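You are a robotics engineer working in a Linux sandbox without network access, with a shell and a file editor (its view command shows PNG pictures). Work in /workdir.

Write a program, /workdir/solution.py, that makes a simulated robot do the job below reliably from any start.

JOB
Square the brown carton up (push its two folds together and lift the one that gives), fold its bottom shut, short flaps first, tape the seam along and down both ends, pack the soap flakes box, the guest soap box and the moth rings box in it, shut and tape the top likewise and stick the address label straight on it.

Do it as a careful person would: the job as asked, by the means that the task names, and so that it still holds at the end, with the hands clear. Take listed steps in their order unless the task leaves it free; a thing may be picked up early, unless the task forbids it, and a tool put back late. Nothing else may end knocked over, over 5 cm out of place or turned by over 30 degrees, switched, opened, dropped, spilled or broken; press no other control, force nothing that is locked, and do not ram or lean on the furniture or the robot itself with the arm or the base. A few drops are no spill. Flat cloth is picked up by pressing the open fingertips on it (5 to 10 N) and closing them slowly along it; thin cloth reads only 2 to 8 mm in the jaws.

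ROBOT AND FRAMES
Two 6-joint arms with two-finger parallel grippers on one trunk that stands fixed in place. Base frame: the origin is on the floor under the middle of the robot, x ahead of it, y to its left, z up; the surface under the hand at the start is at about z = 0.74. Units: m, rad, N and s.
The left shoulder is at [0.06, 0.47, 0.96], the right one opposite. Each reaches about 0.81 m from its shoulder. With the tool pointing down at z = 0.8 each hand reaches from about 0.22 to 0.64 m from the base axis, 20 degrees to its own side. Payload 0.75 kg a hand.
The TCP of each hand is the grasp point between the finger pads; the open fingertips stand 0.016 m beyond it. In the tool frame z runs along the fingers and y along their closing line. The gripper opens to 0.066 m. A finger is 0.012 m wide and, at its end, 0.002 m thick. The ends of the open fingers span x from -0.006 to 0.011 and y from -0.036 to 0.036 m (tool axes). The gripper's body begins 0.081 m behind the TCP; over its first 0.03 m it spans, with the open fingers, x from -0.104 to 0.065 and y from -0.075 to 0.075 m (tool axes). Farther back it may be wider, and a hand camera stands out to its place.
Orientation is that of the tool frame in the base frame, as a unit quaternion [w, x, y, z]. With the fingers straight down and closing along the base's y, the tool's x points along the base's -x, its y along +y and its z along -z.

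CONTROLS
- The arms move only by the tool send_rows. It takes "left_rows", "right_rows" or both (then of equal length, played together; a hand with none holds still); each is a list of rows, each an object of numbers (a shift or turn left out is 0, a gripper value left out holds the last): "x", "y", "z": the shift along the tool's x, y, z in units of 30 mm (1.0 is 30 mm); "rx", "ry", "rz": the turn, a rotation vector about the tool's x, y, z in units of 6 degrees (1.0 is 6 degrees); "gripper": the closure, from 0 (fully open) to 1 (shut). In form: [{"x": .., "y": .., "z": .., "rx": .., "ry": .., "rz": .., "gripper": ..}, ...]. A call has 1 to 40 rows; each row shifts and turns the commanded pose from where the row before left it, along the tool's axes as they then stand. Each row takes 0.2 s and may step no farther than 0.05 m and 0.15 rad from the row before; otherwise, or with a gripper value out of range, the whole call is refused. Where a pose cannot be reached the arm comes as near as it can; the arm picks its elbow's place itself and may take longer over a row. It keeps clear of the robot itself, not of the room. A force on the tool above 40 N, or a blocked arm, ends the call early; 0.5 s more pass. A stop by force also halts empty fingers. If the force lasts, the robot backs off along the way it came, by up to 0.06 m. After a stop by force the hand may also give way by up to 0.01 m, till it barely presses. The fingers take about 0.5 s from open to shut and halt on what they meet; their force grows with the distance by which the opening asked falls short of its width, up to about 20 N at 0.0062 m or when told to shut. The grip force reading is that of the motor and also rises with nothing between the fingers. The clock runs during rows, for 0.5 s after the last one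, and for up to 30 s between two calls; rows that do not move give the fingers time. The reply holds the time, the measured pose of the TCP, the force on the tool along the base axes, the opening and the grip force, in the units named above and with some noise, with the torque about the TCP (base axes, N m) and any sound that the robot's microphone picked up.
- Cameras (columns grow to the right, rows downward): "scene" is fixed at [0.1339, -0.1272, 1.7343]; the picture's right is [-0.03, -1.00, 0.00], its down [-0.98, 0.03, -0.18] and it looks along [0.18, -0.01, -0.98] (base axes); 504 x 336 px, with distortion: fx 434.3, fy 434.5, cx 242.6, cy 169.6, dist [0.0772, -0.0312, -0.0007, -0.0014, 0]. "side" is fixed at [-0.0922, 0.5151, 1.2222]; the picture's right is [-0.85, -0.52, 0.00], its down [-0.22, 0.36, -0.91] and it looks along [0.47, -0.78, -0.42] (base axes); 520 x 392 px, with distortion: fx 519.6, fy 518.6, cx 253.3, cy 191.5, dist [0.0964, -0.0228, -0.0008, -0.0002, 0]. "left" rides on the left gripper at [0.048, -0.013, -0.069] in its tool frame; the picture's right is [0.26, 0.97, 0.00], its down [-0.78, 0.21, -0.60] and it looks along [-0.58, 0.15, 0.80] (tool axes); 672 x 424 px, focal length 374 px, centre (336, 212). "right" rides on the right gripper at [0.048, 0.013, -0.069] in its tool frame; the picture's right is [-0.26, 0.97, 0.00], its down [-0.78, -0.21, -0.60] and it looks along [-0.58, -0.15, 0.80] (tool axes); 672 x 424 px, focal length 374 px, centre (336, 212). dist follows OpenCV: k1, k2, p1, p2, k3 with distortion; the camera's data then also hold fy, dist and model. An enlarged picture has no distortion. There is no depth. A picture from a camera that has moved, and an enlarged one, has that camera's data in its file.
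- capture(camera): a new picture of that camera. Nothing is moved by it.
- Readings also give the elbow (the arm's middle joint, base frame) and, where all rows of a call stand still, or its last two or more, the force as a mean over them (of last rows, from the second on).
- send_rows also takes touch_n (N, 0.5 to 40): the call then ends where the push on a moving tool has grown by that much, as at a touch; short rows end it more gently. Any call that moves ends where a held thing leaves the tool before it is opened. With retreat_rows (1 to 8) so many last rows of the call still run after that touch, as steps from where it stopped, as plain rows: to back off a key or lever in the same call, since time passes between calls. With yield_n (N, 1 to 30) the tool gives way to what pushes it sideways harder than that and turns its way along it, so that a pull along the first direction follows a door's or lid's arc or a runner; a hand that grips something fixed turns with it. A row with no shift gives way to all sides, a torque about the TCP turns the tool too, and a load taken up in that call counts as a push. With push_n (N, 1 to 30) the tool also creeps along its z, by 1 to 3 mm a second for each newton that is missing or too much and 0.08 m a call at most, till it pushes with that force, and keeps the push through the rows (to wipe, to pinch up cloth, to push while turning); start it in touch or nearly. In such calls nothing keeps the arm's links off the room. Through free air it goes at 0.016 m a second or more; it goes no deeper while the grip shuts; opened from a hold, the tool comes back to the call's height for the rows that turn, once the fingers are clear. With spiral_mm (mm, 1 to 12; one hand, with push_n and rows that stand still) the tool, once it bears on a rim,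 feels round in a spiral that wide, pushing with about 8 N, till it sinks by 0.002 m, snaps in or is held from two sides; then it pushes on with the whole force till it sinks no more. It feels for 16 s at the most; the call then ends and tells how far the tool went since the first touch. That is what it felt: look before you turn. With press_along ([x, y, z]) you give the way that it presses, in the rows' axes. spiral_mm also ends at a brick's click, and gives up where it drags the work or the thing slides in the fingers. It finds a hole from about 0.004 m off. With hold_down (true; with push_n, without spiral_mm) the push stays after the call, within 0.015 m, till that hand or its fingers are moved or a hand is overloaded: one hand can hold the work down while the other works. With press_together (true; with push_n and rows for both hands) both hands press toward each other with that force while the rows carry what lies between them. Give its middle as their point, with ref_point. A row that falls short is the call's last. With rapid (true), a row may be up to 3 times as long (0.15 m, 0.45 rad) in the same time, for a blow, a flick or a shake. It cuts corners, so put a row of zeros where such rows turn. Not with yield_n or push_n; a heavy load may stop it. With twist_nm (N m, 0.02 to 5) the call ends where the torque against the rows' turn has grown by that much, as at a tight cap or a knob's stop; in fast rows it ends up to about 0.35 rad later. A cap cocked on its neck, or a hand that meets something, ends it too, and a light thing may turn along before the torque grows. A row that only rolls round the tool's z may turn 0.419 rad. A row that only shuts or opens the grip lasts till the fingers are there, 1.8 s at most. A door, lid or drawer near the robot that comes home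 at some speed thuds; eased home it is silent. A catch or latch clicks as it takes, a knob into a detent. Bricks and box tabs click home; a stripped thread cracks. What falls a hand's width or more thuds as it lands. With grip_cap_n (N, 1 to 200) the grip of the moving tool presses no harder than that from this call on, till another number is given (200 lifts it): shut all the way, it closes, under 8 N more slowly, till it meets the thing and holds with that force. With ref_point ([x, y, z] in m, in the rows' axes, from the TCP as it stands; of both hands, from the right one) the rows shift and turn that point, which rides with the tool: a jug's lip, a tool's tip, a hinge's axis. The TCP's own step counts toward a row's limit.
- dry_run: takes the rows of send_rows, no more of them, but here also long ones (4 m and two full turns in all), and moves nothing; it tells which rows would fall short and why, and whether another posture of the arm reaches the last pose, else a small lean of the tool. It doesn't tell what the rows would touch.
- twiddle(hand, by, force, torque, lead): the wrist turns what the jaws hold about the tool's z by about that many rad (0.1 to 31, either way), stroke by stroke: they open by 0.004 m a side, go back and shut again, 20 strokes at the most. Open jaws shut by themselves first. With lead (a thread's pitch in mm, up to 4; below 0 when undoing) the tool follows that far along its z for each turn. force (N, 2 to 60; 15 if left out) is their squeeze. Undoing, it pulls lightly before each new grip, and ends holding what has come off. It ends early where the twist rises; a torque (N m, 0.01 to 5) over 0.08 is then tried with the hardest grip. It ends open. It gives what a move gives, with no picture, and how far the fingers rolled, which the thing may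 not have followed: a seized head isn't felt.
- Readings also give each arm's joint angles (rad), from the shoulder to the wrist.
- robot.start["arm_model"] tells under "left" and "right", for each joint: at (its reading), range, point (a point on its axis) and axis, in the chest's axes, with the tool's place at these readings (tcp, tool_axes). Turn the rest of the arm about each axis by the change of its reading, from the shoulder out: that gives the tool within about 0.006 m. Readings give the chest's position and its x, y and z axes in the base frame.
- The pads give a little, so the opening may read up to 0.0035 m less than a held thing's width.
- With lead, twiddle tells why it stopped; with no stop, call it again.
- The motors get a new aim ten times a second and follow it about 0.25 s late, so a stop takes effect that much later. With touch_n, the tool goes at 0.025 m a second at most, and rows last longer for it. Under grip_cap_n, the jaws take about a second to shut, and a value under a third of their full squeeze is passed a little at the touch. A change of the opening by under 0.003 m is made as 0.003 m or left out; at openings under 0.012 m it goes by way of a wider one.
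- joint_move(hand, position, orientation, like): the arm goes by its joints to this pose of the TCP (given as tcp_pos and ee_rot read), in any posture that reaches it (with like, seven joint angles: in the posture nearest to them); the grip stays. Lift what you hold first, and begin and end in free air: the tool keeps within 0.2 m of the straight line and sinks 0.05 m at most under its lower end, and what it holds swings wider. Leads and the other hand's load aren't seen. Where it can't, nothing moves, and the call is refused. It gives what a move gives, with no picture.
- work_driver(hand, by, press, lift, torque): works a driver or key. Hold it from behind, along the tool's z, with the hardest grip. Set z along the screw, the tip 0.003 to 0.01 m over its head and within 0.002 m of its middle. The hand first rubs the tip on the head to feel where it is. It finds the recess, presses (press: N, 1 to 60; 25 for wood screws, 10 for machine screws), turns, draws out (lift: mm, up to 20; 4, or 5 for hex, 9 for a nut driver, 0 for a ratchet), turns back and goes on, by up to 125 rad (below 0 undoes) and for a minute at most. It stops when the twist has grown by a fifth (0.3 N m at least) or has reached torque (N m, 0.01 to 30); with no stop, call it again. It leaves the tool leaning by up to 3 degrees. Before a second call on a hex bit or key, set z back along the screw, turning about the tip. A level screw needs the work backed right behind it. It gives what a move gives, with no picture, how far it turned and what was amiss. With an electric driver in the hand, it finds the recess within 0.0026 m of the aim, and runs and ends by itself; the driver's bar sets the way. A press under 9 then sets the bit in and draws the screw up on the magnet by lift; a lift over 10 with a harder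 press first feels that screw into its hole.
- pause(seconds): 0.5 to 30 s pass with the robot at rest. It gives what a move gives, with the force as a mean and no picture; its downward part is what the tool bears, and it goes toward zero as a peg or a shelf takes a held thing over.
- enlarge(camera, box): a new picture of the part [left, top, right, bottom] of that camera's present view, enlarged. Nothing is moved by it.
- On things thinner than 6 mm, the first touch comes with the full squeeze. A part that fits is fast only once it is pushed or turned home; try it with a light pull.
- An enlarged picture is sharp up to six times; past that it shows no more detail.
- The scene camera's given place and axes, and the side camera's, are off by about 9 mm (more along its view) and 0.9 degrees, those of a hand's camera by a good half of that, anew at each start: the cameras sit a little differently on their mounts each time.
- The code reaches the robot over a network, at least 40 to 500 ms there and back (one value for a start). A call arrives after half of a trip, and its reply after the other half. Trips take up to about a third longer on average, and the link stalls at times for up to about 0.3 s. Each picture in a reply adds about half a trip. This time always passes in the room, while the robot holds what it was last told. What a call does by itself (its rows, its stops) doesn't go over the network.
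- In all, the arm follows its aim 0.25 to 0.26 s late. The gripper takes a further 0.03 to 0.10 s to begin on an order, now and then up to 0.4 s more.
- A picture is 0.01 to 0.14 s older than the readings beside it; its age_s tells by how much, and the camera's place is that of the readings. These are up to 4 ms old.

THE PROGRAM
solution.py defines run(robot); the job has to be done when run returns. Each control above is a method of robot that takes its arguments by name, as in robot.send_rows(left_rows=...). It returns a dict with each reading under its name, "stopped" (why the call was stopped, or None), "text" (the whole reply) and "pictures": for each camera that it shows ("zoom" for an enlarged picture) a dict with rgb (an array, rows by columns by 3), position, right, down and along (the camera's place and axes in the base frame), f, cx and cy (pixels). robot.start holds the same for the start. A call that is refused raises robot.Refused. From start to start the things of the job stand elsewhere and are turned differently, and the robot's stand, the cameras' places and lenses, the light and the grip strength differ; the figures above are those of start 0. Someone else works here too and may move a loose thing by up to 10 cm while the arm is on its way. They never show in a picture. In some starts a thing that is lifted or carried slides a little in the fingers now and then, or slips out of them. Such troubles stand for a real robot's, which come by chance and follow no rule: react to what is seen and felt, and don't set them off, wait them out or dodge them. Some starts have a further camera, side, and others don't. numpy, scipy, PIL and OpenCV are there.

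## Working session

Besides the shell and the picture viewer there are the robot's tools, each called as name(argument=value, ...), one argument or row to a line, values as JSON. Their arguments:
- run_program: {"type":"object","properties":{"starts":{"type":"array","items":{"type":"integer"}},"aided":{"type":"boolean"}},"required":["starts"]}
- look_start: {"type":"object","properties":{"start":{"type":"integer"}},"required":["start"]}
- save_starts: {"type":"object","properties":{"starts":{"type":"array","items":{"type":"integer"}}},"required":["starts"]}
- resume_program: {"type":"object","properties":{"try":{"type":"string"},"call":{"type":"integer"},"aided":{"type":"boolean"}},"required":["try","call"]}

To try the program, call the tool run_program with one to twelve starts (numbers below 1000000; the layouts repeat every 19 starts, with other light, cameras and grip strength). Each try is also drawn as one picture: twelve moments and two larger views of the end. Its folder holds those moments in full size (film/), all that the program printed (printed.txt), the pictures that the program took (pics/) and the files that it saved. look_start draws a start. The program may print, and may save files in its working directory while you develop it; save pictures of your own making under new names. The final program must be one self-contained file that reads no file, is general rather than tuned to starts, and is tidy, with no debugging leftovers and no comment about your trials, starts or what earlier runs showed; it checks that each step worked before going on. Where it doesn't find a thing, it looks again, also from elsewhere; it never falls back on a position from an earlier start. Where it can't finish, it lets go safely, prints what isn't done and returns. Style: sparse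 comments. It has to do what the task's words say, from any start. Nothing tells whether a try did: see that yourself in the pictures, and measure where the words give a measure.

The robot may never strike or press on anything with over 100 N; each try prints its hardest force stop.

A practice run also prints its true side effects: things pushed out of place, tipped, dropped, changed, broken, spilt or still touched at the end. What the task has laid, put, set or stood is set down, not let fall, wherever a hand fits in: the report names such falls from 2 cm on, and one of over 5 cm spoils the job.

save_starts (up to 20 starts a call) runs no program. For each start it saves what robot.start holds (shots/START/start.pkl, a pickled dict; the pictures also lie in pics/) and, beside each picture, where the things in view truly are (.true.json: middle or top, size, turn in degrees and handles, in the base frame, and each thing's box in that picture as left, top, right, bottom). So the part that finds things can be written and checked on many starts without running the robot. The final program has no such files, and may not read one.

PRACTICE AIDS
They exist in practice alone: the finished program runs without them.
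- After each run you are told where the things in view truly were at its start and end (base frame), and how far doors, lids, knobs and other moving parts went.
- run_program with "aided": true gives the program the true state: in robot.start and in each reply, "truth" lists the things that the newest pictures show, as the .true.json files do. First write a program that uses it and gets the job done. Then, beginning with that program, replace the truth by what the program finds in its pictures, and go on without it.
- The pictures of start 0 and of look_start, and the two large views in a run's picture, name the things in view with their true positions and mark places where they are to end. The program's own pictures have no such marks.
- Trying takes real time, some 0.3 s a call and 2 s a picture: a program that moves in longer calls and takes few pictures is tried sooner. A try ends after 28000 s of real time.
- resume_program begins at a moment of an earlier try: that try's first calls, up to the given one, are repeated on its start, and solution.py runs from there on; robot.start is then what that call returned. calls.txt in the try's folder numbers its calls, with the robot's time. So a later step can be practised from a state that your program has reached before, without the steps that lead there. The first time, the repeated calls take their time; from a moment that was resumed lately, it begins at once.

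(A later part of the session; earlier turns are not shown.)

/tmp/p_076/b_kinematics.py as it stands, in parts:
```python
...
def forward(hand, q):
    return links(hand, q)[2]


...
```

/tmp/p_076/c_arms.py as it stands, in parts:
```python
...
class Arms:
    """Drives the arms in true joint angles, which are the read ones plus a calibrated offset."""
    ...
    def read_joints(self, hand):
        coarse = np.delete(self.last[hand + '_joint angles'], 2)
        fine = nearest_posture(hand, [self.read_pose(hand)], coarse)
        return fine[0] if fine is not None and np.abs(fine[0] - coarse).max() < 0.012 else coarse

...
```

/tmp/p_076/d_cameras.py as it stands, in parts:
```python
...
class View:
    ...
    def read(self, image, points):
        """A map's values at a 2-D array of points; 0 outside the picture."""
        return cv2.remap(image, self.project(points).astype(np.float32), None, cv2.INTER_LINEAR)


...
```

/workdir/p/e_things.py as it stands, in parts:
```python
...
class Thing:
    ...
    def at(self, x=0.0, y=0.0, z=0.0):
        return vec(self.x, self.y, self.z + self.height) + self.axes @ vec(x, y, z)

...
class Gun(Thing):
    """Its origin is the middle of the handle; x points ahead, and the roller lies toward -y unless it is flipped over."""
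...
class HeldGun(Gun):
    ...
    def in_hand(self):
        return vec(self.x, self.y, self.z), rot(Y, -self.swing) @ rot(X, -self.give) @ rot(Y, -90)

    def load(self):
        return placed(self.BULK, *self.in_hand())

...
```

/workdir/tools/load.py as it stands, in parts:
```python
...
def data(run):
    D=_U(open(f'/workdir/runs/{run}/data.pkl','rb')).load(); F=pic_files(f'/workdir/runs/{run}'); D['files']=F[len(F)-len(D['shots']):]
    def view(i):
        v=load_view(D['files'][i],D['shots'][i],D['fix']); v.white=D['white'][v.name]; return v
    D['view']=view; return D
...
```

run_program(
  starts=[4,9,13,15,16,17,18,26,30,31],
  aided=true,
)

```text
start 4: the program ran to its end; ended at 1381 s after 770 calls; force stops 0; side effects: none; picture: runs/083_start4/film.png
truly, at the start (base frame, m): soap flakes box middle [0.371, 0.09, 0.77], turned -86.0 degrees; brown carton inside top [0.311, -0.089, 0.818], turned -85.0 degrees; guest soap box middle [0.417, 0.191, 0.76], turned -77.0 degrees; moth rings box middle [0.271, 0.124, 0.771], turned -96.0 degrees; address label middle [0.531, 0.133, 0.815], turned -102.0 degrees; label feeder middle [0.557, 0.128, 0.777], turned -102.0 degrees; brown carton left wall middle [0.35, -0.055, 0.748], turned to 2.0 degrees (shut 90.0, open 0.0); brown carton back wall middle [0.367, -0.234, 0.751], turned to 178.0 degrees (shut 90.0, open 0.0); brown carton front bottom flap middle [0.267, -0.093, 0.742], turned to 0.0 degrees (shut 90.0, open 0.0); brown carton left bottom flap middle [0.268, -0.063, 0.748], turned to 0.0 degrees (shut 90.0, open 0.0); brown carton back bottom flap middle [0.281, -0.242, 0.751], turned to 0.0 degrees (shut 90.0, open 0.0); brown carton right wall middle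 [0.369, -0.265, 0.744], turned to 2.0 degrees (shut 90.0, open 0.0); brown carton right bottom flap middle [0.287, -0.272, 0.744], turned to -0.0 degrees (shut 90.0, open 0.0); brown carton left top flap middle [0.433, -0.048, 0.748], turned to 0.0 degrees (shut 90.0, open 0.0); brown carton front top flap middle [0.439, -0.077, 0.742], turned to 0.0 degrees (shut 90.0, open 0.0); brown carton back top flap middle [0.453, -0.227, 0.751], turned to 0.0 degrees (shut 90.0, open 0.0)
truly, at the end (base frame, m): brown carton middle [0.427, -0.139, 0.79], turned -91.0 degrees; soap flakes box middle [0.362, -0.179, 0.777], turned -90.0 degrees; brown carton inside top [0.35, -0.138, 0.748], turned -91.0 degrees; guest soap box middle [0.324, -0.101, 0.767], turned 90.0 degrees; moth rings box middle [0.391, -0.104, 0.778], turned 90.0 degrees; address label middle [0.318, -0.134, 0.84], turned 179.0 degrees
truly, parts that move: brown carton left wall turns from 90 (shut) to 0 (open) degrees: 2 at the start, 2 to 92.4 on the way, 89.5 at the end; brown carton back wall turns from 90 (shut) to 0 (open) degrees: 178 at the start, 87.6 to 178 on the way, 90.5 at the end; brown carton front bottom flap turns from 90 (shut) to 0 (open) degrees: 0 at the start, -5.6 to 90.4 on the way, 90 at the end; brown carton left bottom flap turns from 90 (shut) to 0 (open) degrees: 0 at the start, 0 to 94.6 on the way, 89.7 at the end; brown carton back bottom flap turns from 90 (shut) to 0 (open) degrees: 0 at the start, -1.8 to 90.3 on the way, 90 at the end; brown carton right wall turns from 90 (shut) to 0 (open) degrees: 2 at the start, 2 to 92.4 on the way, 89.5 at the end; brown carton right bottom flap turns from 90 (shut) to 0 (open) degrees: -0 at the start, -0 to 94.7 on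 the way, 89.7 at the end; brown carton left top flap turns from 90 (shut) to 0 (open) degrees: 0 at the start, -54.4 to 91.9 on the way, 89.9 at the end
finished | call 770 real 1591

start 9: the program ran to its end; ended at 1784 s after 1037 calls; force stops 0; side effects: none; picture: runs/083_start9/film.png
truly, at the start (base frame, m): brown carton middle [0.349, -0.131, 0.742], turned -93.0 degrees; soap flakes box middle [0.337, 0.082, 0.77], turned -97.0 degrees; brown carton inside top [0.307, -0.128, 0.818], turned -93.0 degrees; guest soap box middle [0.336, 0.19, 0.76], turned -134.0 degrees; moth rings box middle [0.225, 0.115, 0.771], turned -115.0 degrees; address label middle [0.486, 0.107, 0.815], turned -75.0 degrees; brown carton back wall middle [0.34, -0.28, 0.751], turned to 178.0 degrees (shut 90.0, open 0.0); brown carton back top flap middle [0.426, -0.286, 0.751], turned to 0.0 degrees (shut 90.0, open 0.0); carton leaflet middle [0.592, -0.22, 0.873], turned -85.0 degrees; brown carton right wall middle [0.338, -0.311, 0.744], turned to 2.0 degrees (shut 90.0, open 0.0); brown carton left wall middle [0.351, -0.101, 0.748], turned to 2.0 degrees (shut 90.0, open 0.0); brown carton back bottom flap middle [0.254, -0.275, 0.751], turned to 0.0 degrees (shut 90.0, open 0.0); brown carton right top flap middle [0.42, -0.315, 0.744], turned to -0.0 degrees (shut 90.0, open 0.0); brown carton front top flap middle [0.435, -0.136, 0.742], turned to 0.0 degrees (shut 90.0, open 0.0); brown carton left top flap middle [0.433, -0.106, 0.748], turned to 0.0 degrees (shut 90.0, open 0.0); brown carton right bottom flap middle [0.256, -0.306, 0.744], turned to -0.0 degrees (shut 90.0, open 0.0)
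truly, at the end (base frame, m): brown carton middle [0.421, -0.127, 0.79], turned -92.0 degrees; soap flakes box middle [0.354, -0.166, 0.777], turned -92.0 degrees; brown carton inside top [0.344, -0.124, 0.748], turned -92.0 degrees; guest soap box middle [0.318, -0.088, 0.767], turned -92.0 degrees; moth rings box middle [0.385, -0.093, 0.778], turned 177.0 degrees; address label middle [0.316, -0.121, 0.84], turned 177.0 degrees; red tape gun middle [0.468, -0.575, 0.769], turned 20.0 degrees
truly, parts that move: brown carton back wall turns from 90 (shut) to 0 (open) degrees: 178 at the start, 88 to 178 on the way, 90.5 at the end; brown carton back top flap turns from 90 (shut) to 0 (open) degrees: 0 at the start, -45 to 90.4 on the way, 90.1 at the end; brown carton right wall turns from 90 (shut) to 0 (open) degrees: 2 at the start, 2 to 92.1 on the way, 89.5 at the end; brown carton left wall turns from 90 (shut) to 0 (open) degrees: 2 at the start, 2 to 92.1 on the way, 89.5 at the end; brown carton back bottom flap turns from 90 (shut) to 0 (open) degrees: 0 at the start, -1.9 to 90.3 on the way, 90 at the end; brown carton right top flap turns from 90 (shut) to 0 (open) degrees: -0 at the start, -55.2 to 93.3 on the way, 89.8 at the end; brown carton front top flap turns from 90 (shut) to 0 (open) degrees: 0 at the start, -47.5 to 90.3 on the way, 90.1 at the end; brown carton left top flap turns from 90 (shut) to 0 (open) degrees: 0 at the start, -52.9 to 92.5 on the way, 89.8 at the end
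487 pack_box.around the soap flakes box is not in the hand; trying again
769 to watch tape is missing on the left; trying again
846 to watch tape is missing on the left; trying again
finished | call 1037 real 2065

start 13: the program ran to its end; ended at 447 s after 275 calls; force stops 0; side effects: none; picture: runs/083_start13/film.png
truly, at the start (base frame, m): brown carton middle [0.403, -0.29, 0.742], turned -105.0 degrees; soap flakes box middle [0.413, -0.044, 0.77], turned -66.0 degrees; brown carton inside top [0.362, -0.279, 0.818], turned -105.0 degrees; guest soap box middle [0.41, 0.059, 0.76], turned 78.0 degrees; moth rings box middle [0.275, 0.005, 0.771], turned -74.0 degrees; address label middle [0.549, 0.026, 0.815], turned -94.0 degrees; brown carton back bottom flap middle [0.28, -0.413, 0.751], turned to 0.0 degrees (shut 90.0, open 0.0); label feeder middle [0.575, 0.025, 0.777], turned -94.0 degrees; brown carton back wall middle [0.364, -0.435, 0.751], turned to 178.0 degrees (shut 90.0, open 0.0); brown carton front bottom flap middle [0.319, -0.268, 0.742], turned to 0.0 degrees (shut 90.0, open 0.0); brown carton left bottom flap middle [0.331, -0.24, 0.748], turned to 0.0 degrees (shut 90.0, open 0.0); brown carton left wall middle [0.41, -0.261, 0.748], turned to 2.0 degrees (shut 90.0, open 0.0); brown carton back top flap middle [0.447, -0.457, 0.751], turned to 0.0 degrees (shut 90.0, open 0.0); brown carton front top flap middle [0.486, -0.312, 0.742], turned to 0.0 degrees (shut 90.0, open 0.0); brown carton left top flap middle [0.49, -0.282, 0.748], turned to 0.0 degrees (shut 90.0, open 0.0); red tape gun middle [0.402, -0.646, 0.769], turned -21.0 degrees
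truly, at the end (base frame, m): brown carton middle [0.403, -0.29, 0.742], turned -105.0 degrees; soap flakes box middle [0.413, -0.044, 0.77], turned -66.0 degrees; brown carton inside top [0.362, -0.279, 0.818], turned -105.0 degrees; guest soap box middle [0.523, 0.227, 0.76], turned -180.0 degrees; moth rings box middle [0.524, 0.326, 0.771], turned -135.0 degrees; address label middle [0.549, 0.026, 0.815], turned -94.0 degrees; red tape gun middle [0.402, -0.646, 0.769], turned -21.0 degrees; brown carton left bottom flap middle [0.331, -0.24, 0.748], turned to 0.0 degrees (shut 90.0, open 0.0); brown carton right top flap middle [0.436, -0.485, 0.744], turned to -0.0 degrees (shut 90.0, open 0.0); brown carton left wall middle [0.41, -0.261, 0.748], turned to 2.0 degrees (shut 90.0, open 0.0); brown carton right wall middle [0.356, -0.464, 0.744], turned to 2.0 degrees (shut 90.0, open 0.0); brown carton back top flap middle [0.447, -0.457, 0.751], turned to 0.0 degrees (shut 90.0, open 0.0); brown carton back wall middle [0.364, -0.435, 0.751], turned to 178.0 degrees (shut 90.0, open 0.0); brown carton front bottom flap middle [0.319, -0.268, 0.742], turned to 0.0 degrees (shut 90.0, open 0.0); brown carton left top flap middle [0.49, -0.282, 0.748], turned to 0.0 degrees (shut 90.0, open 0.0); brown carton right bottom flap middle [0.276, -0.443, 0.744], turned to -0.0 degrees (shut 90.0, open 0.0)
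truly, parts that move: brown carton back bottom flap turns from 90 (shut) to 0 (open) degrees: 0 at the start, 0 to 0 on the way, 0 at the end; brown carton back wall turns from 90 (shut) to 0 (open) degrees: 178 at the start, 178 to 178 on the way, 178 at the end; brown carton front bottom flap turns from 90 (shut) to 0 (open) degrees: 0 at the start, 0 to 0 on the way, 0 at the end; brown carton left bottom flap turns from 90 (shut) to 0 (open) degrees: 0 at the start, 0 to 0 on the way, 0 at the end; brown carton left wall turns from 90 (shut) to 0 (open) degrees: 2 at the start, 2 to 2 on the way, 2 at the end; brown carton back top flap turns from 90 (shut) to 0 (open) degrees: 0 at the start, 0 to 0 on the way, 0 at the end; brown carton front top flap turns from 90 (shut) to 0 (open) degrees: 0 at the start, 0 to 0 on the way, 0 at the end; brown carton left top flap turns from 90 (shut) to 0 (open) degrees: 0 at the start, 0 to 0 on the way, 0 at the end
129 to park_box no room for the left hand to work; trying again
165 to park_box no room for the left hand to work; trying again
200 to park_box no room for the left hand to work; trying again
235 to park_box no room for the left hand to work; trying again
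270 to park_box no room for the left hand to work
1 stand the boxes aside: Trouble('it failed five times') | call 275 real 415

start 15: the program ran to its end; ended at 1467 s after 775 calls; force stops 0; side effects: none; picture: runs/083_start15/film.png
truly, at the start (base frame, m): brown carton middle [0.433, -0.082, 0.742], turned -91.0 degrees; soap flakes box middle [0.406, 0.098, 0.77], turned -177.0 degrees; brown carton inside top [0.391, -0.082, 0.818], turned -91.0 degrees; guest soap box middle [0.454, 0.224, 0.76], turned -83.0 degrees; moth rings box middle [0.334, 0.135, 0.771], turned -84.0 degrees; address label middle [0.548, 0.181, 0.815], turned -94.0 degrees; brown carton left bottom flap middle [0.351, -0.051, 0.748], turned to 0.0 degrees (shut 90.0, open 0.0); brown carton front bottom flap middle [0.346, -0.081, 0.742], turned to 0.0 degrees (shut 90.0, open 0.0); brown carton back bottom flap middle [0.345, -0.231, 0.751], turned to 0.0 degrees (shut 90.0, open 0.0); brown carton left wall middle [0.433, -0.052, 0.748], turned to 2.0 degrees (shut 90.0, open 0.0); brown carton back wall middle [0.431, -0.232, 0.751], turned to 178.0 degrees (shut 90.0, open 0.0); brown carton right bottom flap middle [0.349, -0.261, 0.744], turned to -0.0 degrees (shut 90.0, open 0.0); brown carton right wall middle [0.431, -0.262, 0.744], turned to 2.0 degrees (shut 90.0, open 0.0); brown carton left top flap middle [0.516, -0.053, 0.748], turned to 0.0 degrees (shut 90.0, open 0.0); brown carton front top flap middle [0.519, -0.083, 0.742], turned to 0.0 degrees (shut 90.0, open 0.0); brown carton back top flap middle [0.518, -0.233, 0.751], turned to 0.0 degrees (shut 90.0, open 0.0)
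truly, at the end (base frame, m): brown carton middle [0.433, -0.139, 0.79], turned -90.0 degrees; soap flakes box middle [0.369, -0.179, 0.777], turned -90.0 degrees; brown carton inside top [0.356, -0.139, 0.748], turned -90.0 degrees; guest soap box middle [0.326, -0.106, 0.767], turned 90.0 degrees; moth rings box middle [0.398, -0.107, 0.778], turned 180.0 degrees; address label middle [0.327, -0.133, 0.84], turned 179.0 degrees
truly, parts that move: brown carton left bottom flap turns from 90 (shut) to 0 (open) degrees: 0 at the start, 0 to 91.9 on the way, 89.7 at the end; brown carton front bottom flap turns from 90 (shut) to 0 (open) degrees: 0 at the start, -4.7 to 90.4 on the way, 90 at the end; brown carton back bottom flap turns from 90 (shut) to 0 (open) degrees: 0 at the start, -4.4 to 90.3 on the way, 90 at the end; brown carton left wall turns from 90 (shut) to 0 (open) degrees: 2 at the start, 2 to 91.4 on the way, 89.4 at the end; brown carton back wall turns from 90 (shut) to 0 (open) degrees: 178 at the start, 88.6 to 178 on the way, 90.6 at the end; brown carton right bottom flap turns from 90 (shut) to 0 (open) degrees: -0 at the start, -0 to 92.5 on the way, 89.7 at the end; brown carton right wall turns from 90 (shut) to 0 (open) degrees: 2 at the start, 2 to 91.4 on the way, 89.4 at the end; brown carton left top flap turns from 90 (shut) to 0 (open) degrees: 0 at the start, -56.2 to 90 on the way, 89.9 at the end
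finished | call 775 real 1707

start 16: the program ran to its end; ended at 1702 s after 967 calls; force stops 0; side effects: none; picture: runs/083_start16/film.png
truly, at the start (base frame, m): soap flakes box middle [0.405, 0.045, 0.77], turned -86.0 degrees; brown carton inside top [0.3, -0.153, 0.818], turned -62.0 degrees; guest soap box middle [0.361, 0.152, 0.76], turned -41.0 degrees; moth rings box middle [0.307, 0.061, 0.771], turned -90.0 degrees; address label middle [0.524, 0.064, 0.815], turned -90.0 degrees; brown carton back wall middle [0.407, -0.267, 0.751], turned to 178.0 degrees (shut 90.0, open 0.0); brown carton right wall middle [0.421, -0.294, 0.744], turned to 2.0 degrees (shut 90.0, open 0.0); brown carton back top flap middle [0.483, -0.227, 0.751], turned to 0.0 degrees (shut 90.0, open 0.0); brown carton back bottom flap middle [0.33, -0.307, 0.751], turned to 0.0 degrees (shut 90.0, open 0.0); brown carton right top flap middle [0.494, -0.256, 0.744], turned to -0.0 degrees (shut 90.0, open 0.0); brown carton right bottom flap middle [0.348, -0.332, 0.744], turned to -0.0 degrees (shut 90.0, open 0.0); label feeder middle [0.55, 0.064, 0.777], turned -90.0 degrees; brown carton left top flap middle [0.397, -0.069, 0.748], turned to 0.0 degrees (shut 90.0, open 0.0); brown carton left wall middle [0.324, -0.107, 0.748], turned to 2.0 degrees (shut 90.0, open 0.0); brown carton front top flap middle [0.414, -0.094, 0.742], turned to 0.0 degrees (shut 90.0, open 0.0); brown carton front bottom flap middle [0.261, -0.174, 0.742], turned to 0.0 degrees (shut 90.0, open 0.0)
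truly, at the end (base frame, m): brown carton middle [0.434, -0.143, 0.79], turned -90.0 degrees; address label middle [0.524, 0.064, 0.815], turned -90.0 degrees; brown carton back top flap middle [0.318, -0.144, 0.838], turned to 90.3 degrees (shut 90.0, open 0.0); brown carton left top flap middle [0.357, -0.075, 0.834], turned to 90.0 degrees (shut 90.0, open 0.0); brown carton back wall middle [0.28, -0.145, 0.79], turned to 90.5 degrees (shut 90.0, open 0.0); brown carton front top flap middle [0.396, -0.143, 0.838], turned to 90.4 degrees (shut 90.0, open 0.0); brown carton right top flap middle [0.357, -0.212, 0.834], turned to 90.0 degrees (shut 90.0, open 0.0); brown carton left wall middle [0.356, -0.037, 0.79], turned to 89.5 degrees (shut 90.0, open 0.0); brown carton right wall middle [0.358, -0.251, 0.79], turned to 89.5 degrees (shut 90.0, open 0.0); red tape gun middle [0.371, -0.293, 0.815], turned -81.0 degrees; label feeder middle [0.55, 0.064, 0.777], turned -90.0 degrees; carton leaflet middle [0.672, -0.259, 0.873], turned -84.0 degrees
truly, parts that move: brown carton back wall turns from 90 (shut) to 0 (open) degrees: 178 at the start, 89.1 to 178 on the way, 90.5 at the end; brown carton right wall turns from 90 (shut) to 0 (open) degrees: 2 at the start, 2 to 90.9 on the way, 89.5 at the end; brown carton back top flap turns from 90 (shut) to 0 (open) degrees: 0 at the start, -44 to 90.3 on the way, 90.3 at the end; brown carton back bottom flap turns from 90 (shut) to 0 (open) degrees: 0 at the start, -4.8 to 90.3 on the way, 90 at the end; brown carton right top flap turns from 90 (shut) to 0 (open) degrees: -0 at the start, -54.9 to 95.2 on the way, 90 at the end; brown carton right bottom flap turns from 90 (shut) to 0 (open) degrees: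 -0 at the start, -0 to 93.9 on the way, 89.7 at the end; brown carton left top flap turns from 90 (shut) to 0 (open) degrees: 0 at the start, -56.3 to 90.1 on the way, 90 at the end; brown carton left wall turns from 90 (shut) to 0 (open) degrees: 2 at the start, 2 to 90.9 on the way, 89.5 at the end
622 take_gun.lift a hand was stopped; trying again
745 to watch tape is missing on the left; trying again
834 to watch tape is missing on the left; trying again
915 to watch tape is missing on the left; trying again
962 to tape_left the right hand was stopped on its way
12 tape the top: Trouble('it failed five times') | call 967 real 1952

start 17: the program ran to its end; ended at 1184 s after 657 calls; force stops 0; side effects: none; picture: runs/083_start17/film.png
truly, at the start (base frame, m): soap flakes box middle [0.35, 0.148, 0.77], turned -5.0 degrees; brown carton inside top [0.299, -0.094, 0.818], turned -102.0 degrees; guest soap box middle [0.362, 0.255, 0.76], turned -18.0 degrees; moth rings box middle [0.226, 0.187, 0.771], turned -10.0 degrees; address label middle [0.471, 0.153, 0.815], turned -75.0 degrees; label feeder middle [0.496, 0.159, 0.777], turned -75.0 degrees; brown carton left wall middle [0.347, -0.073, 0.748], turned to 2.0 degrees (shut 90.0, open 0.0); brown carton back wall middle [0.311, -0.249, 0.751], turned to 178.0 degrees (shut 90.0, open 0.0); brown carton left bottom flap middle [0.266, -0.056, 0.748], turned to 0.0 degrees (shut 90.0, open 0.0); brown carton front bottom flap middle [0.256, -0.085, 0.742], turned to 0.0 degrees (shut 90.0, open 0.0); brown carton left top flap middle [0.428, -0.089, 0.748], turned to 0.0 degrees (shut 90.0, open 0.0); brown carton front top flap middle [0.425, -0.119, 0.742], turned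 to 0.0 degrees (shut 90.0, open 0.0); brown carton back bottom flap middle [0.226, -0.232, 0.751], turned to 0.0 degrees (shut 90.0, open 0.0); brown carton back top flap middle [0.395, -0.266, 0.751], turned to 0.0 degrees (shut 90.0, open 0.0); brown carton right wall middle [0.305, -0.279, 0.744], turned to 2.0 degrees (shut 90.0, open 0.0); brown carton right bottom flap middle [0.224, -0.262, 0.744], turned to -0.0 degrees (shut 90.0, open 0.0)
truly, at the end (base frame, m): brown carton middle [0.327, -0.11, 0.895], turned -82.0 degrees; soap flakes box middle [0.402, 0.417, 0.77], turned 90.0 degrees; brown carton inside top [0.369, -0.104, 0.819], turned -82.0 degrees; guest soap box middle [0.453, 0.296, 0.76], turned 0.0 degrees; moth rings box middle [0.256, 0.394, 0.771], turned 44.0 degrees; address label middle [0.471, 0.153, 0.815], turned -75.0 degrees; brown carton front top flap middle [0.242, -0.121, 0.896], turned to -0.4 degrees (shut 90.0, open 0.0); brown carton right top flap middle [0.26, -0.227, 0.819], turned to 0.0 degrees (shut 90.0, open 0.0); brown carton right wall middle [0.341, -0.216, 0.818], turned to 89.8 degrees (shut 90.0, open 0.0); brown carton left wall middle [0.313, -0.004, 0.818], turned to 89.8 degrees (shut 90.0, open 0.0); brown carton left top flap middle [0.231, -0.015, 0.818], turned to -0.0 degrees (shut 90.0, open 0.0); brown carton right bottom flap middle [0.38, -0.172, 0.819], turned to 89.9 degrees (shut 90.0, open 0.0); brown carton front bottom flap middle [0.375, -0.104, 0.857], turned to 90.2 degrees (shut 90.0, open 0.0); brown carton back bottom flap middle [0.375, -0.104, 0.78], turned to 90.2 degrees (shut 90.0, open 0.0); brown carton back top flap middle [0.242, -0.122, 0.742], turned to 0.9 degrees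 (shut 90.0, open 0.0); label feeder middle [0.496, 0.159, 0.777], turned -75.0 degrees
truly, parts that move: brown carton left wall turns from 90 (shut) to 0 (open) degrees: 2 at the start, 2 to 92.2 on the way, 89.8 at the end; brown carton back wall turns from 90 (shut) to 0 (open) degrees: 178 at the start, 87.8 to 178 on the way, 90.2 at the end; brown carton left bottom flap turns from 90 (shut) to 0 (open) degrees: 0 at the start, 0 to 92.4 on the way, 89.9 at the end; brown carton front bottom flap turns from 90 (shut) to 0 (open) degrees: 0 at the start, -5.6 to 90.3 on the way, 90.2 at the end; brown carton left top flap turns from 90 (shut) to 0 (open) degrees: 0 at the start, 0 to 0 on the way, -0 at the end; brown carton front top flap turns from 90 (shut) to 0 (open) degrees: 0 at the start, -0.4 to 1.9 on the way, -0.4 at the end; brown carton back bottom flap turns from 90 (shut) to 0 (open) degrees: 0 at the start, -1.4 to 90.3 on the way, 90.2 at the end; brown carton back top flap turns from 90 (shut) to 0 (open) degrees: 0 at the start, -4.3 to 4.7 on the way, 0.9 at the end
139 park_box.near the moth rings box has moved; trying again
462 carry.go a hand was stopped; trying again
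466 recover a hand was stopped; trying again
530 to watch the carton is lost; trying again
591 to watch the carton is lost; trying again
651 to watch the carton is lost
6 turn the carton over: Trouble('it failed five times') | call 656 real 1276

start 18: the program ran to its end; ended at 1846 s after 964 calls; force stops 0; side effects: none; picture: runs/083_start18/film.png
truly, at the start (base frame, m): brown carton middle [0.48, -0.066, 0.742], turned -92.0 degrees; soap flakes box middle [0.417, 0.106, 0.77], turned -117.0 degrees; brown carton inside top [0.438, -0.064, 0.818], turned -92.0 degrees; guest soap box middle [0.398, 0.25, 0.76], turned -125.0 degrees; moth rings box middle [0.307, 0.131, 0.771], turned -99.0 degrees; address label middle [0.562, 0.177, 0.815], turned -95.0 degrees; brown carton left bottom flap middle [0.399, -0.033, 0.748], turned to 0.0 degrees (shut 90.0, open 0.0); brown carton front bottom flap middle [0.394, -0.063, 0.742], turned to 0.0 degrees (shut 90.0, open 0.0); brown carton back bottom flap middle [0.389, -0.213, 0.751], turned to 0.0 degrees (shut 90.0, open 0.0); brown carton left wall middle [0.481, -0.035, 0.748], turned to 2.0 degrees (shut 90.0, open 0.0); brown carton right bottom flap middle [0.392, -0.243, 0.744], turned to -0.0 degrees (shut 90.0, open 0.0); brown carton back wall middle [0.475, -0.215, 0.751], turned to 178.0 degrees (shut 90.0, open 0.0); brown carton right wall middle [0.474, -0.246, 0.744], turned to 2.0 degrees (shut 90.0, open 0.0); brown carton left top flap middle [0.564, -0.038, 0.748], turned to 0.0 degrees (shut 90.0, open 0.0); brown carton front top flap middle [0.567, -0.068, 0.742], turned to 0.0 degrees (shut 90.0, open 0.0); brown carton back top flap middle [0.562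, -0.218, 0.751], turned to 0.0 degrees (shut 90.0, open 0.0)
truly, at the end (base frame, m): brown carton middle [0.429, -0.137, 0.79], turned -90.0 degrees; soap flakes box middle [0.363, -0.177, 0.777], turned -89.0 degrees; brown carton inside top [0.352, -0.137, 0.748], turned -90.0 degrees; guest soap box middle [0.322, -0.102, 0.767], turned -89.0 degrees; moth rings box middle [0.396, -0.105, 0.778], turned 90.0 degrees; address label middle [0.321, -0.131, 0.84], turned -180.0 degrees; red tape gun middle [0.44, -0.483, 0.769], turned 0.0 degrees
truly, parts that move: brown carton left bottom flap turns from 90 (shut) to 0 (open) degrees: 0 at the start, 0 to 93.9 on the way, 89.7 at the end; brown carton front bottom flap turns from 90 (shut) to 0 (open) degrees: 0 at the start, -5.2 to 90.4 on the way, 90 at the end; brown carton back bottom flap turns from 90 (shut) to 0 (open) degrees: 0 at the start, -1.5 to 90.3 on the way, 90 at the end; brown carton left wall turns from 90 (shut) to 0 (open) degrees: 2 at the start, 2 to 90.8 on the way, 89.5 at the end; brown carton right bottom flap turns from 90 (shut) to 0 (open) degrees: -0 at the start, -0 to 94.1 on the way, 89.7 at the end; brown carton back wall turns from 90 (shut) to 0 (open) degrees: 178 at the start, 89.2 to 178 on the way, 90.5 at the end; brown carton right wall turns from 90 (shut) to 0 (open) degrees: 2 at the start, 2 to 90.8 on the way, 89.5 at the end; brown carton left top flap turns from 90 (shut) to 0 (open) degrees: 0 at the start, -54.9 to 94.1 on the way, 89.9 at the end
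425 to hold_end the carton has moved; trying again
finished | call 964 real 1997

start 26: the program ran to its end; ended at 1453 s after 787 calls; force stops 0; side effects: none; picture: runs/083_start26/film.png
truly, at the start (base frame, m): brown carton middle [0.422, -0.251, 0.742], turned -97.0 degrees; soap flakes box middle [0.399, -0.053, 0.77], turned 38.0 degrees; brown carton inside top [0.38, -0.246, 0.818], turned -97.0 degrees; guest soap box middle [0.402, 0.088, 0.76], turned -6.0 degrees; moth rings box middle [0.301, 0.048, 0.771], turned 85.0 degrees; address label middle [0.536, 0.014, 0.815], turned -71.0 degrees; label feeder middle [0.561, 0.023, 0.777], turned -71.0 degrees; brown carton left bottom flap middle [0.344, -0.211, 0.748], turned to 0.0 degrees (shut 90.0, open 0.0); brown carton left wall middle [0.426, -0.221, 0.748], turned to 2.0 degrees (shut 90.0, open 0.0); brown carton front bottom flap middle [0.336, -0.24, 0.742], turned to 0.0 degrees (shut 90.0, open 0.0); brown carton back bottom flap middle [0.319, -0.389, 0.751], turned to 0.0 degrees (shut 90.0, open 0.0); brown carton back wall middle [0.404, -0.399, 0.751], turned to 178.0 degrees (shut 90.0, open 0.0); brown carton right bottom flap middle [0.319, -0.42, 0.744], turned to -0.0 degrees (shut 90.0, open 0.0); brown carton right wall middle [0.401, -0.43, 0.744], turned to 2.0 degrees (shut 90.0, open 0.0); brown carton left top flap middle [0.508, -0.23, 0.748], turned to 0.0 degrees (shut 90.0, open 0.0); brown carton front top flap middle [0.508, -0.261, 0.742], turned to 0.0 degrees (shut 90.0, open 0.0)
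truly, at the end (base frame, m): brown carton middle [0.424, -0.227, 0.79], turned -77.0 degrees; soap flakes box middle [0.367, -0.281, 0.777], turned 103.0 degrees; brown carton inside top [0.349, -0.244, 0.748], turned -77.0 degrees; guest soap box middle [0.312, -0.215, 0.767], turned -77.0 degrees; moth rings box middle [0.38, -0.202, 0.778], turned 12.0 degrees; address label middle [0.322, -0.249, 0.84], turned -167.0 degrees; brown carton right top flap middle [0.364, -0.312, 0.834], turned to 89.9 degrees (shut 90.0, open 0.0); red tape gun middle [0.381, -0.638, 0.769], turned -12.0 degrees; brown carton right wall middle [0.373, -0.349, 0.79], turned to 89.6 degrees (shut 90.0, open 0.0)
truly, parts that move: brown carton left bottom flap turns from 90 (shut) to 0 (open) degrees: 0 at the start, 0 to 91.2 on the way, 89.7 at the end; brown carton left wall turns from 90 (shut) to 0 (open) degrees: 2 at the start, 2 to 92.3 on the way, 89.6 at the end; brown carton front bottom flap turns from 90 (shut) to 0 (open) degrees: 0 at the start, -3.2 to 90.3 on the way, 90 at the end; brown carton back bottom flap turns from 90 (shut) to 0 (open) degrees: 0 at the start, -5.6 to 90.3 on the way, 90 at the end; brown carton back wall turns from 90 (shut) to 0 (open) degrees: 178 at the start, 87.7 to 178 on the way, 90.4 at the end; brown carton right bottom flap turns from 90 (shut) to 0 (open) degrees: -0 at the start, -0 to 94.1 on the way, 89.7 at the end; brown carton right wall turns from 90 (shut) to 0 (open) degrees: 2 at the start, 2 to 92.3 on the way, 89.6 at the end; brown carton left top flap turns from 90 (shut) to 0 (open) degrees: 0 at the start, -55.1 to 90 on the way, 89.9 at the end
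finished | call 787 real 1683

start 30: the program ran to its end; ended at 1478 s after 880 calls; force stops 0; side effects: none; picture: runs/083_start30/film.png
truly, at the start (base frame, m): brown carton middle [0.468, 0.016, 0.742], turned -83.0 degrees; soap flakes box middle [0.45, 0.187, 0.77], turned -127.0 degrees; brown carton inside top [0.426, 0.011, 0.818], turned -83.0 degrees; guest soap box middle [0.391, 0.293, 0.76], turned 154.0 degrees; moth rings box middle [0.321, 0.185, 0.771], turned -93.0 degrees; address label middle [0.608, 0.225, 0.815], turned -94.0 degrees; brown carton back bottom flap middle [0.4, -0.143, 0.751], turned to 0.0 degrees (shut 90.0, open 0.0); brown carton front bottom flap middle [0.382, 0.006, 0.742], turned to 0.0 degrees (shut 90.0, open 0.0); brown carton left bottom flap middle [0.383, 0.036, 0.748], turned to 0.0 degrees (shut 90.0, open 0.0); brown carton back wall middle [0.486, -0.133, 0.751], turned to 178.0 degrees (shut 90.0, open 0.0); brown carton left wall middle [0.465, 0.046, 0.748], turned to 2.0 degrees (shut 90.0, open 0.0); brown carton back top flap middle [0.571, -0.123, 0.751], turned to 0.0 degrees (shut 90.0, open 0.0); brown carton front top flap middle [0.554, 0.026, 0.742], turned to 0.0 degrees (shut 90.0, open 0.0); brown carton left top flap middle [0.547, 0.056, 0.748], turned to 0.0 degrees (shut 90.0, open 0.0); label feeder middle [0.634, 0.224, 0.777], turned -94.0 degrees; carton leaflet middle [0.75, -0.109, 0.873], turned -101.0 degrees
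truly, at the end (base frame, m): brown carton middle [0.425, -0.147, 0.79], turned -93.0 degrees; soap flakes box middle [0.356, -0.185, 0.777], turned -91.0 degrees; brown carton inside top [0.348, -0.144, 0.748], turned -93.0 degrees; guest soap box middle [0.327, -0.113, 0.767], turned 90.0 degrees; moth rings box middle [0.394, -0.121, 0.778], turned 90.0 degrees; address label middle [0.315, -0.139, 0.84], turned 177.0 degrees
truly, parts that move: brown carton back bottom flap turns from 90 (shut) to 0 (open) degrees: 0 at the start, -3.8 to 90.3 on the way, 90 at the end; brown carton front bottom flap turns from 90 (shut) to 0 (open) degrees: 0 at the start, -5.7 to 90.3 on the way, 90 at the end; brown carton left bottom flap turns from 90 (shut) to 0 (open) degrees: 0 at the start, 0 to 90 on the way, 89.7 at the end; brown carton back wall turns from 90 (shut) to 0 (open) degrees: 178 at the start, 89.6 to 178 on the way, 92.6 at the end; brown carton left wall turns from 90 (shut) to 0 (open) degrees: 2 at the start, 2 to 90.4 on the way, 87.4 at the end; brown carton back top flap turns from 90 (shut) to 0 (open) degrees: 0 at the start, -45.9 to 90.3 on the way, 90.2 at the end; brown carton front top flap turns from 90 (shut) to 0 (open) degrees: 0 at the start, -46.6 to 90.3 on the way, 90.2 at the end; brown carton left top flap turns from 90 (shut) to 0 (open) degrees: 0 at the start, -54.6 to 90 on the way, 89.9 at the end
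499 pack_box.near the soap flakes box is not to be seen; trying again
finished | call 880 real 1671

start 31: the program ran to its end; ended at 2518 s after 1274 calls; force stops 0; side effects: none; picture: runs/083_start31/film.png
truly, at the start (base frame, m): brown carton middle [0.477, -0.18, 0.742], turned -82.0 degrees; soap flakes box middle [0.41, 0.114, 0.77], turned -94.0 degrees; brown carton inside top [0.435, -0.186, 0.818], turned -82.0 degrees; guest soap box middle [0.448, 0.23, 0.76], turned -92.0 degrees; moth rings box middle [0.322, 0.152, 0.771], turned -96.0 degrees; address label middle [0.553, 0.154, 0.815], turned -76.0 degrees; brown carton left bottom flap middle [0.391, -0.161, 0.748], turned to 0.0 degrees (shut 90.0, open 0.0); brown carton front bottom flap middle [0.391, -0.192, 0.742], turned to 0.0 degrees (shut 90.0, open 0.0); brown carton left wall middle [0.472, -0.15, 0.748], turned to 2.0 degrees (shut 90.0, open 0.0); brown carton back bottom flap middle [0.413, -0.34, 0.751], turned to 0.0 degrees (shut 90.0, open 0.0); brown carton back wall middle [0.498, -0.328, 0.751], turned to 178.0 degrees (shut 90.0, open 0.0); brown carton right bottom flap middle [0.421, -0.369, 0.744], turned to -0.0 degrees (shut 90.0, open 0.0); brown carton left top flap middle [0.554, -0.138, 0.748], turned to 0.0 degrees (shut 90.0, open 0.0); brown carton front top flap middle [0.562, -0.167, 0.742], turned to 0.0 degrees (shut 90.0, open 0.0); brown carton back top flap middle [0.583, -0.316, 0.751], turned to 0.0 degrees (shut 90.0, open 0.0); carton leaflet middle [0.723, -0.145, 0.873], turned -87.0 degrees
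truly, at the end (base frame, m): brown carton middle [0.435, -0.141, 0.79], turned -93.0 degrees; soap flakes box middle [0.369, -0.176, 0.777], turned -93.0 degrees; brown carton inside top [0.359, -0.137, 0.748], turned -93.0 degrees; guest soap box middle [0.337, -0.101, 0.767], turned -92.0 degrees; moth rings box middle [0.404, -0.105, 0.778], turned 87.0 degrees; address label middle [0.331, -0.132, 0.84], turned 176.0 degrees
truly, parts that move: brown carton left bottom flap turns from 90 (shut) to 0 (open) degrees: 0 at the start, 0 to 92 on the way, 89.7 at the end; brown carton front bottom flap turns from 90 (shut) to 0 (open) degrees: 0 at the start, -5.4 to 90.3 on the way, 90 at the end; brown carton left wall turns from 90 (shut) to 0 (open) degrees: 2 at the start, 2 to 91.7 on the way, 89.4 at the end; brown carton back bottom flap turns from 90 (shut) to 0 (open) degrees: 0 at the start, -4.1 to 90.3 on the way, 90 at the end; brown carton back wall turns from 90 (shut) to 0 (open) degrees: 178 at the start, 88.3 to 178 on the way, 90.6 at the end; brown carton right bottom flap turns from 90 (shut) to 0 (open) degrees: -0 at the start, -0 to 94.6 on the way, 89.7 at the end; brown carton left top flap turns from 90 (shut) to 0 (open) degrees: 0 at the start, -57 to 91.3 on the way, 89.9 at the end; brown carton front top flap turns from 90 (shut) to 0 (open) degrees: 0 at the start, -49.8 to 90.3 on the way, 90.1 at the end
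492 to watch tape is missing on the left; trying again
754 hold_short.fold the carton has moved; trying again
974 to watch tape is missing on the left; trying again
1052 to watch tape is missing on the left; trying again
1130 to watch tape is missing on the left; trying again
finished | call 1274 real 2650
```

```bash
cd /workdir && export OMP_NUM_THREADS=1
cat > /tmp/t7.py <<'E'
exec(open('/workdir/tools/load.py').read())
import re
for run in sys.argv[1:]:
    D=data(run); L=D['looks']; T=D['trace']; log=open(f'/workdir/runs/{run}/log.txt').read()
    miss=[int(m) for m in re.findall(r'^(\d+) NOTE .*missing on the left',log,re.M)]
    for j,(n,tag,k,r,heard) in enumerate(T):
        if tag=='tape_left.press':
            held=[l for l in L if l[0]<n and isinstance(l[3],HeldGun)][-1][3]; lc=[l for l in L if l[0]<n and isinstance(l[3],Carton)][-1]; c=lc[3]; c2=[l for l in L if l[0]>n and isinstance(l[3],Carton)][0][3]
            out=[]; lean=re.findall(r'lean.: (\d+)',[l for l in log.split('\n') if 'READY tape_left' in l and int(l.split()[0])<n][-1])
            for n2,tag2,k2,r2,h2 in T[j:j+4]:
                A=Arms.__new__(Arms); A.last=r2; p,R=forward('right',A.read_joints('right')+D['fix']['right'][6:]); o,Q=held.in_hand()
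                rol=(p+R@(o+Q@Gun.ROLLER)-c.at())@c.axes*1e3; ax=R@Q[:,0]@c.axes
                out.append('%s(%.0f,%.0f,%.0f l%.0f w%.1f r%d%s)'%(tag2[10],rol[0]+120.5,rol[1],rol[2],math.degrees(math.atan2(-ax[0],-ax[2])),r2['right_width']*1e3,''.join(h2).count('rip'),'s'*''.join(h2).count('snap')))
            print('FAIL' if any(n<m<n+60 for m in miss) else 'ok  ',run[9:],'T' if c.legs else 'B',n,*lean,'z%.0f s%.0f g%.0f'%(held.z*1e3,held.swing,r['right_grasp_force']),*out,'mv',((c2.at()-c.at())@c.axes*1e3).round()[:2],'%.0f'%(c2.yaw-c.yaw),'w',lc[5].get('brown carton left wall',{}).get('now'))
E
python /tmp/t7.py 083_start{4,9,15,16,17,18,26,30,31} 2>&1 | cut -c1-200
```

```text
ok   4 B 369 9 z18 s-7 g29 p(35,-7,-36 l3 w23.1 r1) w(34,-7,-5 l8 w23.1 r1) e(36,-2,-2 l14 w22.9 r0) t(141,0,3 l24 w22.9 r4) mv [ 5. -3.] -1 w 89.8
ok   4 T 671 6 z19 s-7 g29 p(30,-8,-33 l1 w23.1 r1) w(31,-12,-3 l5 w23.1 r1) e(32,-7,-1 l15 w22.9 r0) t(137,0,8 l25 w22.9 r4) mv [-3.  0.] -0 w 89.5
ok   9 B 366 11 z28 s-6 g23 p(36,-4,-34 l5 w22.9 r1) w(36,-6,-6 l10 w22.9 r1) e(37,0,-3 l14 w22.9 r0) t(142,2,1 l24 w22.9 r3) mv [ 4. -2.] -2 w 89.7
FAIL 9 T 739 9 z23 s2 g23 p(31,-9,-37 l4 w22.9 r0) w(32,-12,-10 l8 w23.3 r0) e(31,-8,-6 l15 w22.9 r0) t(134,-1,5 l25 w22.9 r2) mv [-1. -0.] -0 w 89.6
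FAIL 9 T 816 9 z22 s-1 g23 p(30,-11,-37 l4 w22.9 r1) w(32,-14,-10 l8 w23.3 r0) e(30,-10,-9 l15 w22.9 r0) t(134,-0,4 l25 w22.9 r2s) mv [-1. -1.] -0 w 89.6
ok   9 T 893 9 z21 s-2 g23 p(31,-12,-38 l4 w22.9 r1) w(33,-16,-11 l8 w23.3 r1) e(32,-12,-10 l14 w22.9 r1) t(136,-2,4 l25 w22.9 r3) mv [-0. -1.] -0 w 89.5
ok   15 B 369 11 z19 s-4 g23 p(29,-9,-33 l6 w23.1 r1) w(31,-9,-4 l10 w23.6 r1) e(33,-4,0 l14 w23.0 r1) t(139,-2,3 l24 w23.0 r3) mv [-1. -2.] -0 w 89.8
ok   15 T 678 6 z17 s-8 g22 p(29,-10,-33 l1 w23.1 r1) w(33,-13,-7 l5 w24.0 r1) e(33,-6,1 l15 w23.1 r0) t(140,0,4 l24 w23.0 r4) mv [-2. -1.] -0 w 89.5
ok   16 B 370 13 z18 s8 g33 p(32,-3,-38 l8 w22.7 r1) w(33,-3,-6 l12 w23.0 r1) e(35,-0,-2 l14 w22.7 r1) t(140,2,3 l24 w22.7 r3) mv [ 3. -3.] -1 w 89.9
FAIL 16 T 705 11 z17 s8 g33 p(28,-9,-34 l6 w23.0 r0) w(34,-6,1 l10 w22.7 r0) e(36,-5,-0 l14 w22.7 r0) t(141,1,1 l24 w22.4 r4) mv [0. 0.] 0 w 89.5
FAIL 16 T 794 9 z8 s10 g32 p(30,-7,-33 l4 w23.0 r0) w(30,-13,-5 l8 w23.0 r0) e(30,-8,-1 l15 w22.7 r0) t(137,-0,9 l25 w22.7 r2) mv [-1.  1.] 0 w 89.5
FAIL 16 T 883 9 z7 s9 g34 p(30,-10,-33 l4 w23.0 r0) w(30,-12,-4 l9 w23.0 r0) e(30,-9,-2 l15 w22.7 r0) t(133,-2,11 l26 w22.7 r2) mv [0. 1.] 0 w 89.5
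ok   17 B 399 11 z23 s2 g33 p(32,-4,-36 l6 w22.9 r1) w(36,-7,-5 l10 w22.9 r1) e(35,-2,-1 l14 w22.7 r0) t(139,0,5 l25 w22.9 r4) mv [ 4. -3.] -2 w 89.9
ok   18 B 548 13 z19 s-5 g28 p(29,-6,-38 l8 w23.0 r1) w(30,-7,-3 l12 w23.1 r2) e(32,-2,-0 l14 w22.9 r0) t(138,2,3 l24 w22.9 r3) mv [-1. -2.] -0 w 89.8
ok   18 T 867 6 z18 s-5 g28 p(29,-7,-34 l1 w23.0 r1) w(28,-12,-4 l5 w23.1 r1) e(32,-5,1 l15 w22.9 r0) t(138,1,5 l25 w22.9 r4) mv [-1. -1.] -0 w 89.6
ok   26 B 381 9 z18 s-7 g25 p(32,-6,-36 l4 w23.0 r1) w(36,-8,-6 l7 w23.0 r1) e(36,-3,-3 l14 w23.0 r0) t(141,0,3 l24 w23.0 r4) mv [ 7. -5.] -2 w 89.9
ok   26 T 679 6 z17 s-6 g24 p(28,-9,-32 l1 w23.0 r1) w(30,-13,-4 l5 w23.4 r1) e(35,-4,2 l15 w23.0 r1) t(141,0,3 l24 w23.0 r3) mv [-1. -0.] -0 w 89.6
ok   30 B 376 9 z7 s-2 g33 p(29,-6,-35 l4 w22.8 r1) w(30,-7,-6 l8 w22.8 r1) e(31,-4,-0 l15 w22.8 r0) t(136,2,8 l25 w22.8 r4) mv [ 2. -3.] -1 w 89.8
ok   30 T 785 6 z10 s-2 g33 p(25,-9,-32 l2 w22.8 r1) w(33,-11,-3 l5 w22.8 r2) e(34,-5,-1 l15 w22.8 r0) t(139,2,7 l25 w22.8 r4) mv [ 3. -3.] -2 w 87.4
FAIL 31 B 461 16 z21 s6 g30 p(31,-7,-40 l11 w22.9 r0) w(34,-7,-10 l14 w22.9 r0) e(38,-2,2 l14 w22.6 r0) t(139,-1,3 l24 w22.9 r3) mv [ 4. -1.] -1 w 89.9
ok   31 B 564 13 z21 s4 g30 p(33,-6,-36 l8 w22.9 r1) w(34,-9,-7 l12 w22.9 r2) e(34,-3,-5 l14 w22.9 r0) t(140,-0,3 l24 w22.9 r4) mv [ 3. -2.] -1 w 89.8
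FAIL 31 T 943 9 z17 s7 g30 p(29,-6,-34 l4 w22.9 r0) w(31,-11,-7 l8 w22.9 r0) e(32,-5,0 l15 w22.9 r0) t(138,-1,5 l25 w22.9 r2) mv [-0. -0.] 0 w 89.5
FAIL 31 T 1021 9 z19 s7 g30 p(30,-7,-37 l4 w22.9 r1) w(31,-10,-6 l8 w22.9 r0) e(33,-4,-1 l15 w22.9 r0) t(140,2,3 l25 w22.6 r3s) mv [ 0. -0.] 0 w 89.5
FAIL 31 T 1099 9 z19 s6 g30 p(33,-7,-34 l4 w22.9 r1) w(34,-8,-7 l8 w22.9 r0) e(35,-4,-2 l15 w22.9 r0) t(142,2,3 l24 w22.6 r3s) mv [ 3. -1.] -1 w 89.5
ok   31 T 1177 9 z18 s6 g30 p(29,-7,-35 l4 w22.9 r1) w(33,-9,-3 l8 w22.9 r0) e(35,-4,-1 l15 w22.9 r0) t(142,2,3 l24 w22.9 r4) mv [ 2. -1.] -0 w 89.4
```

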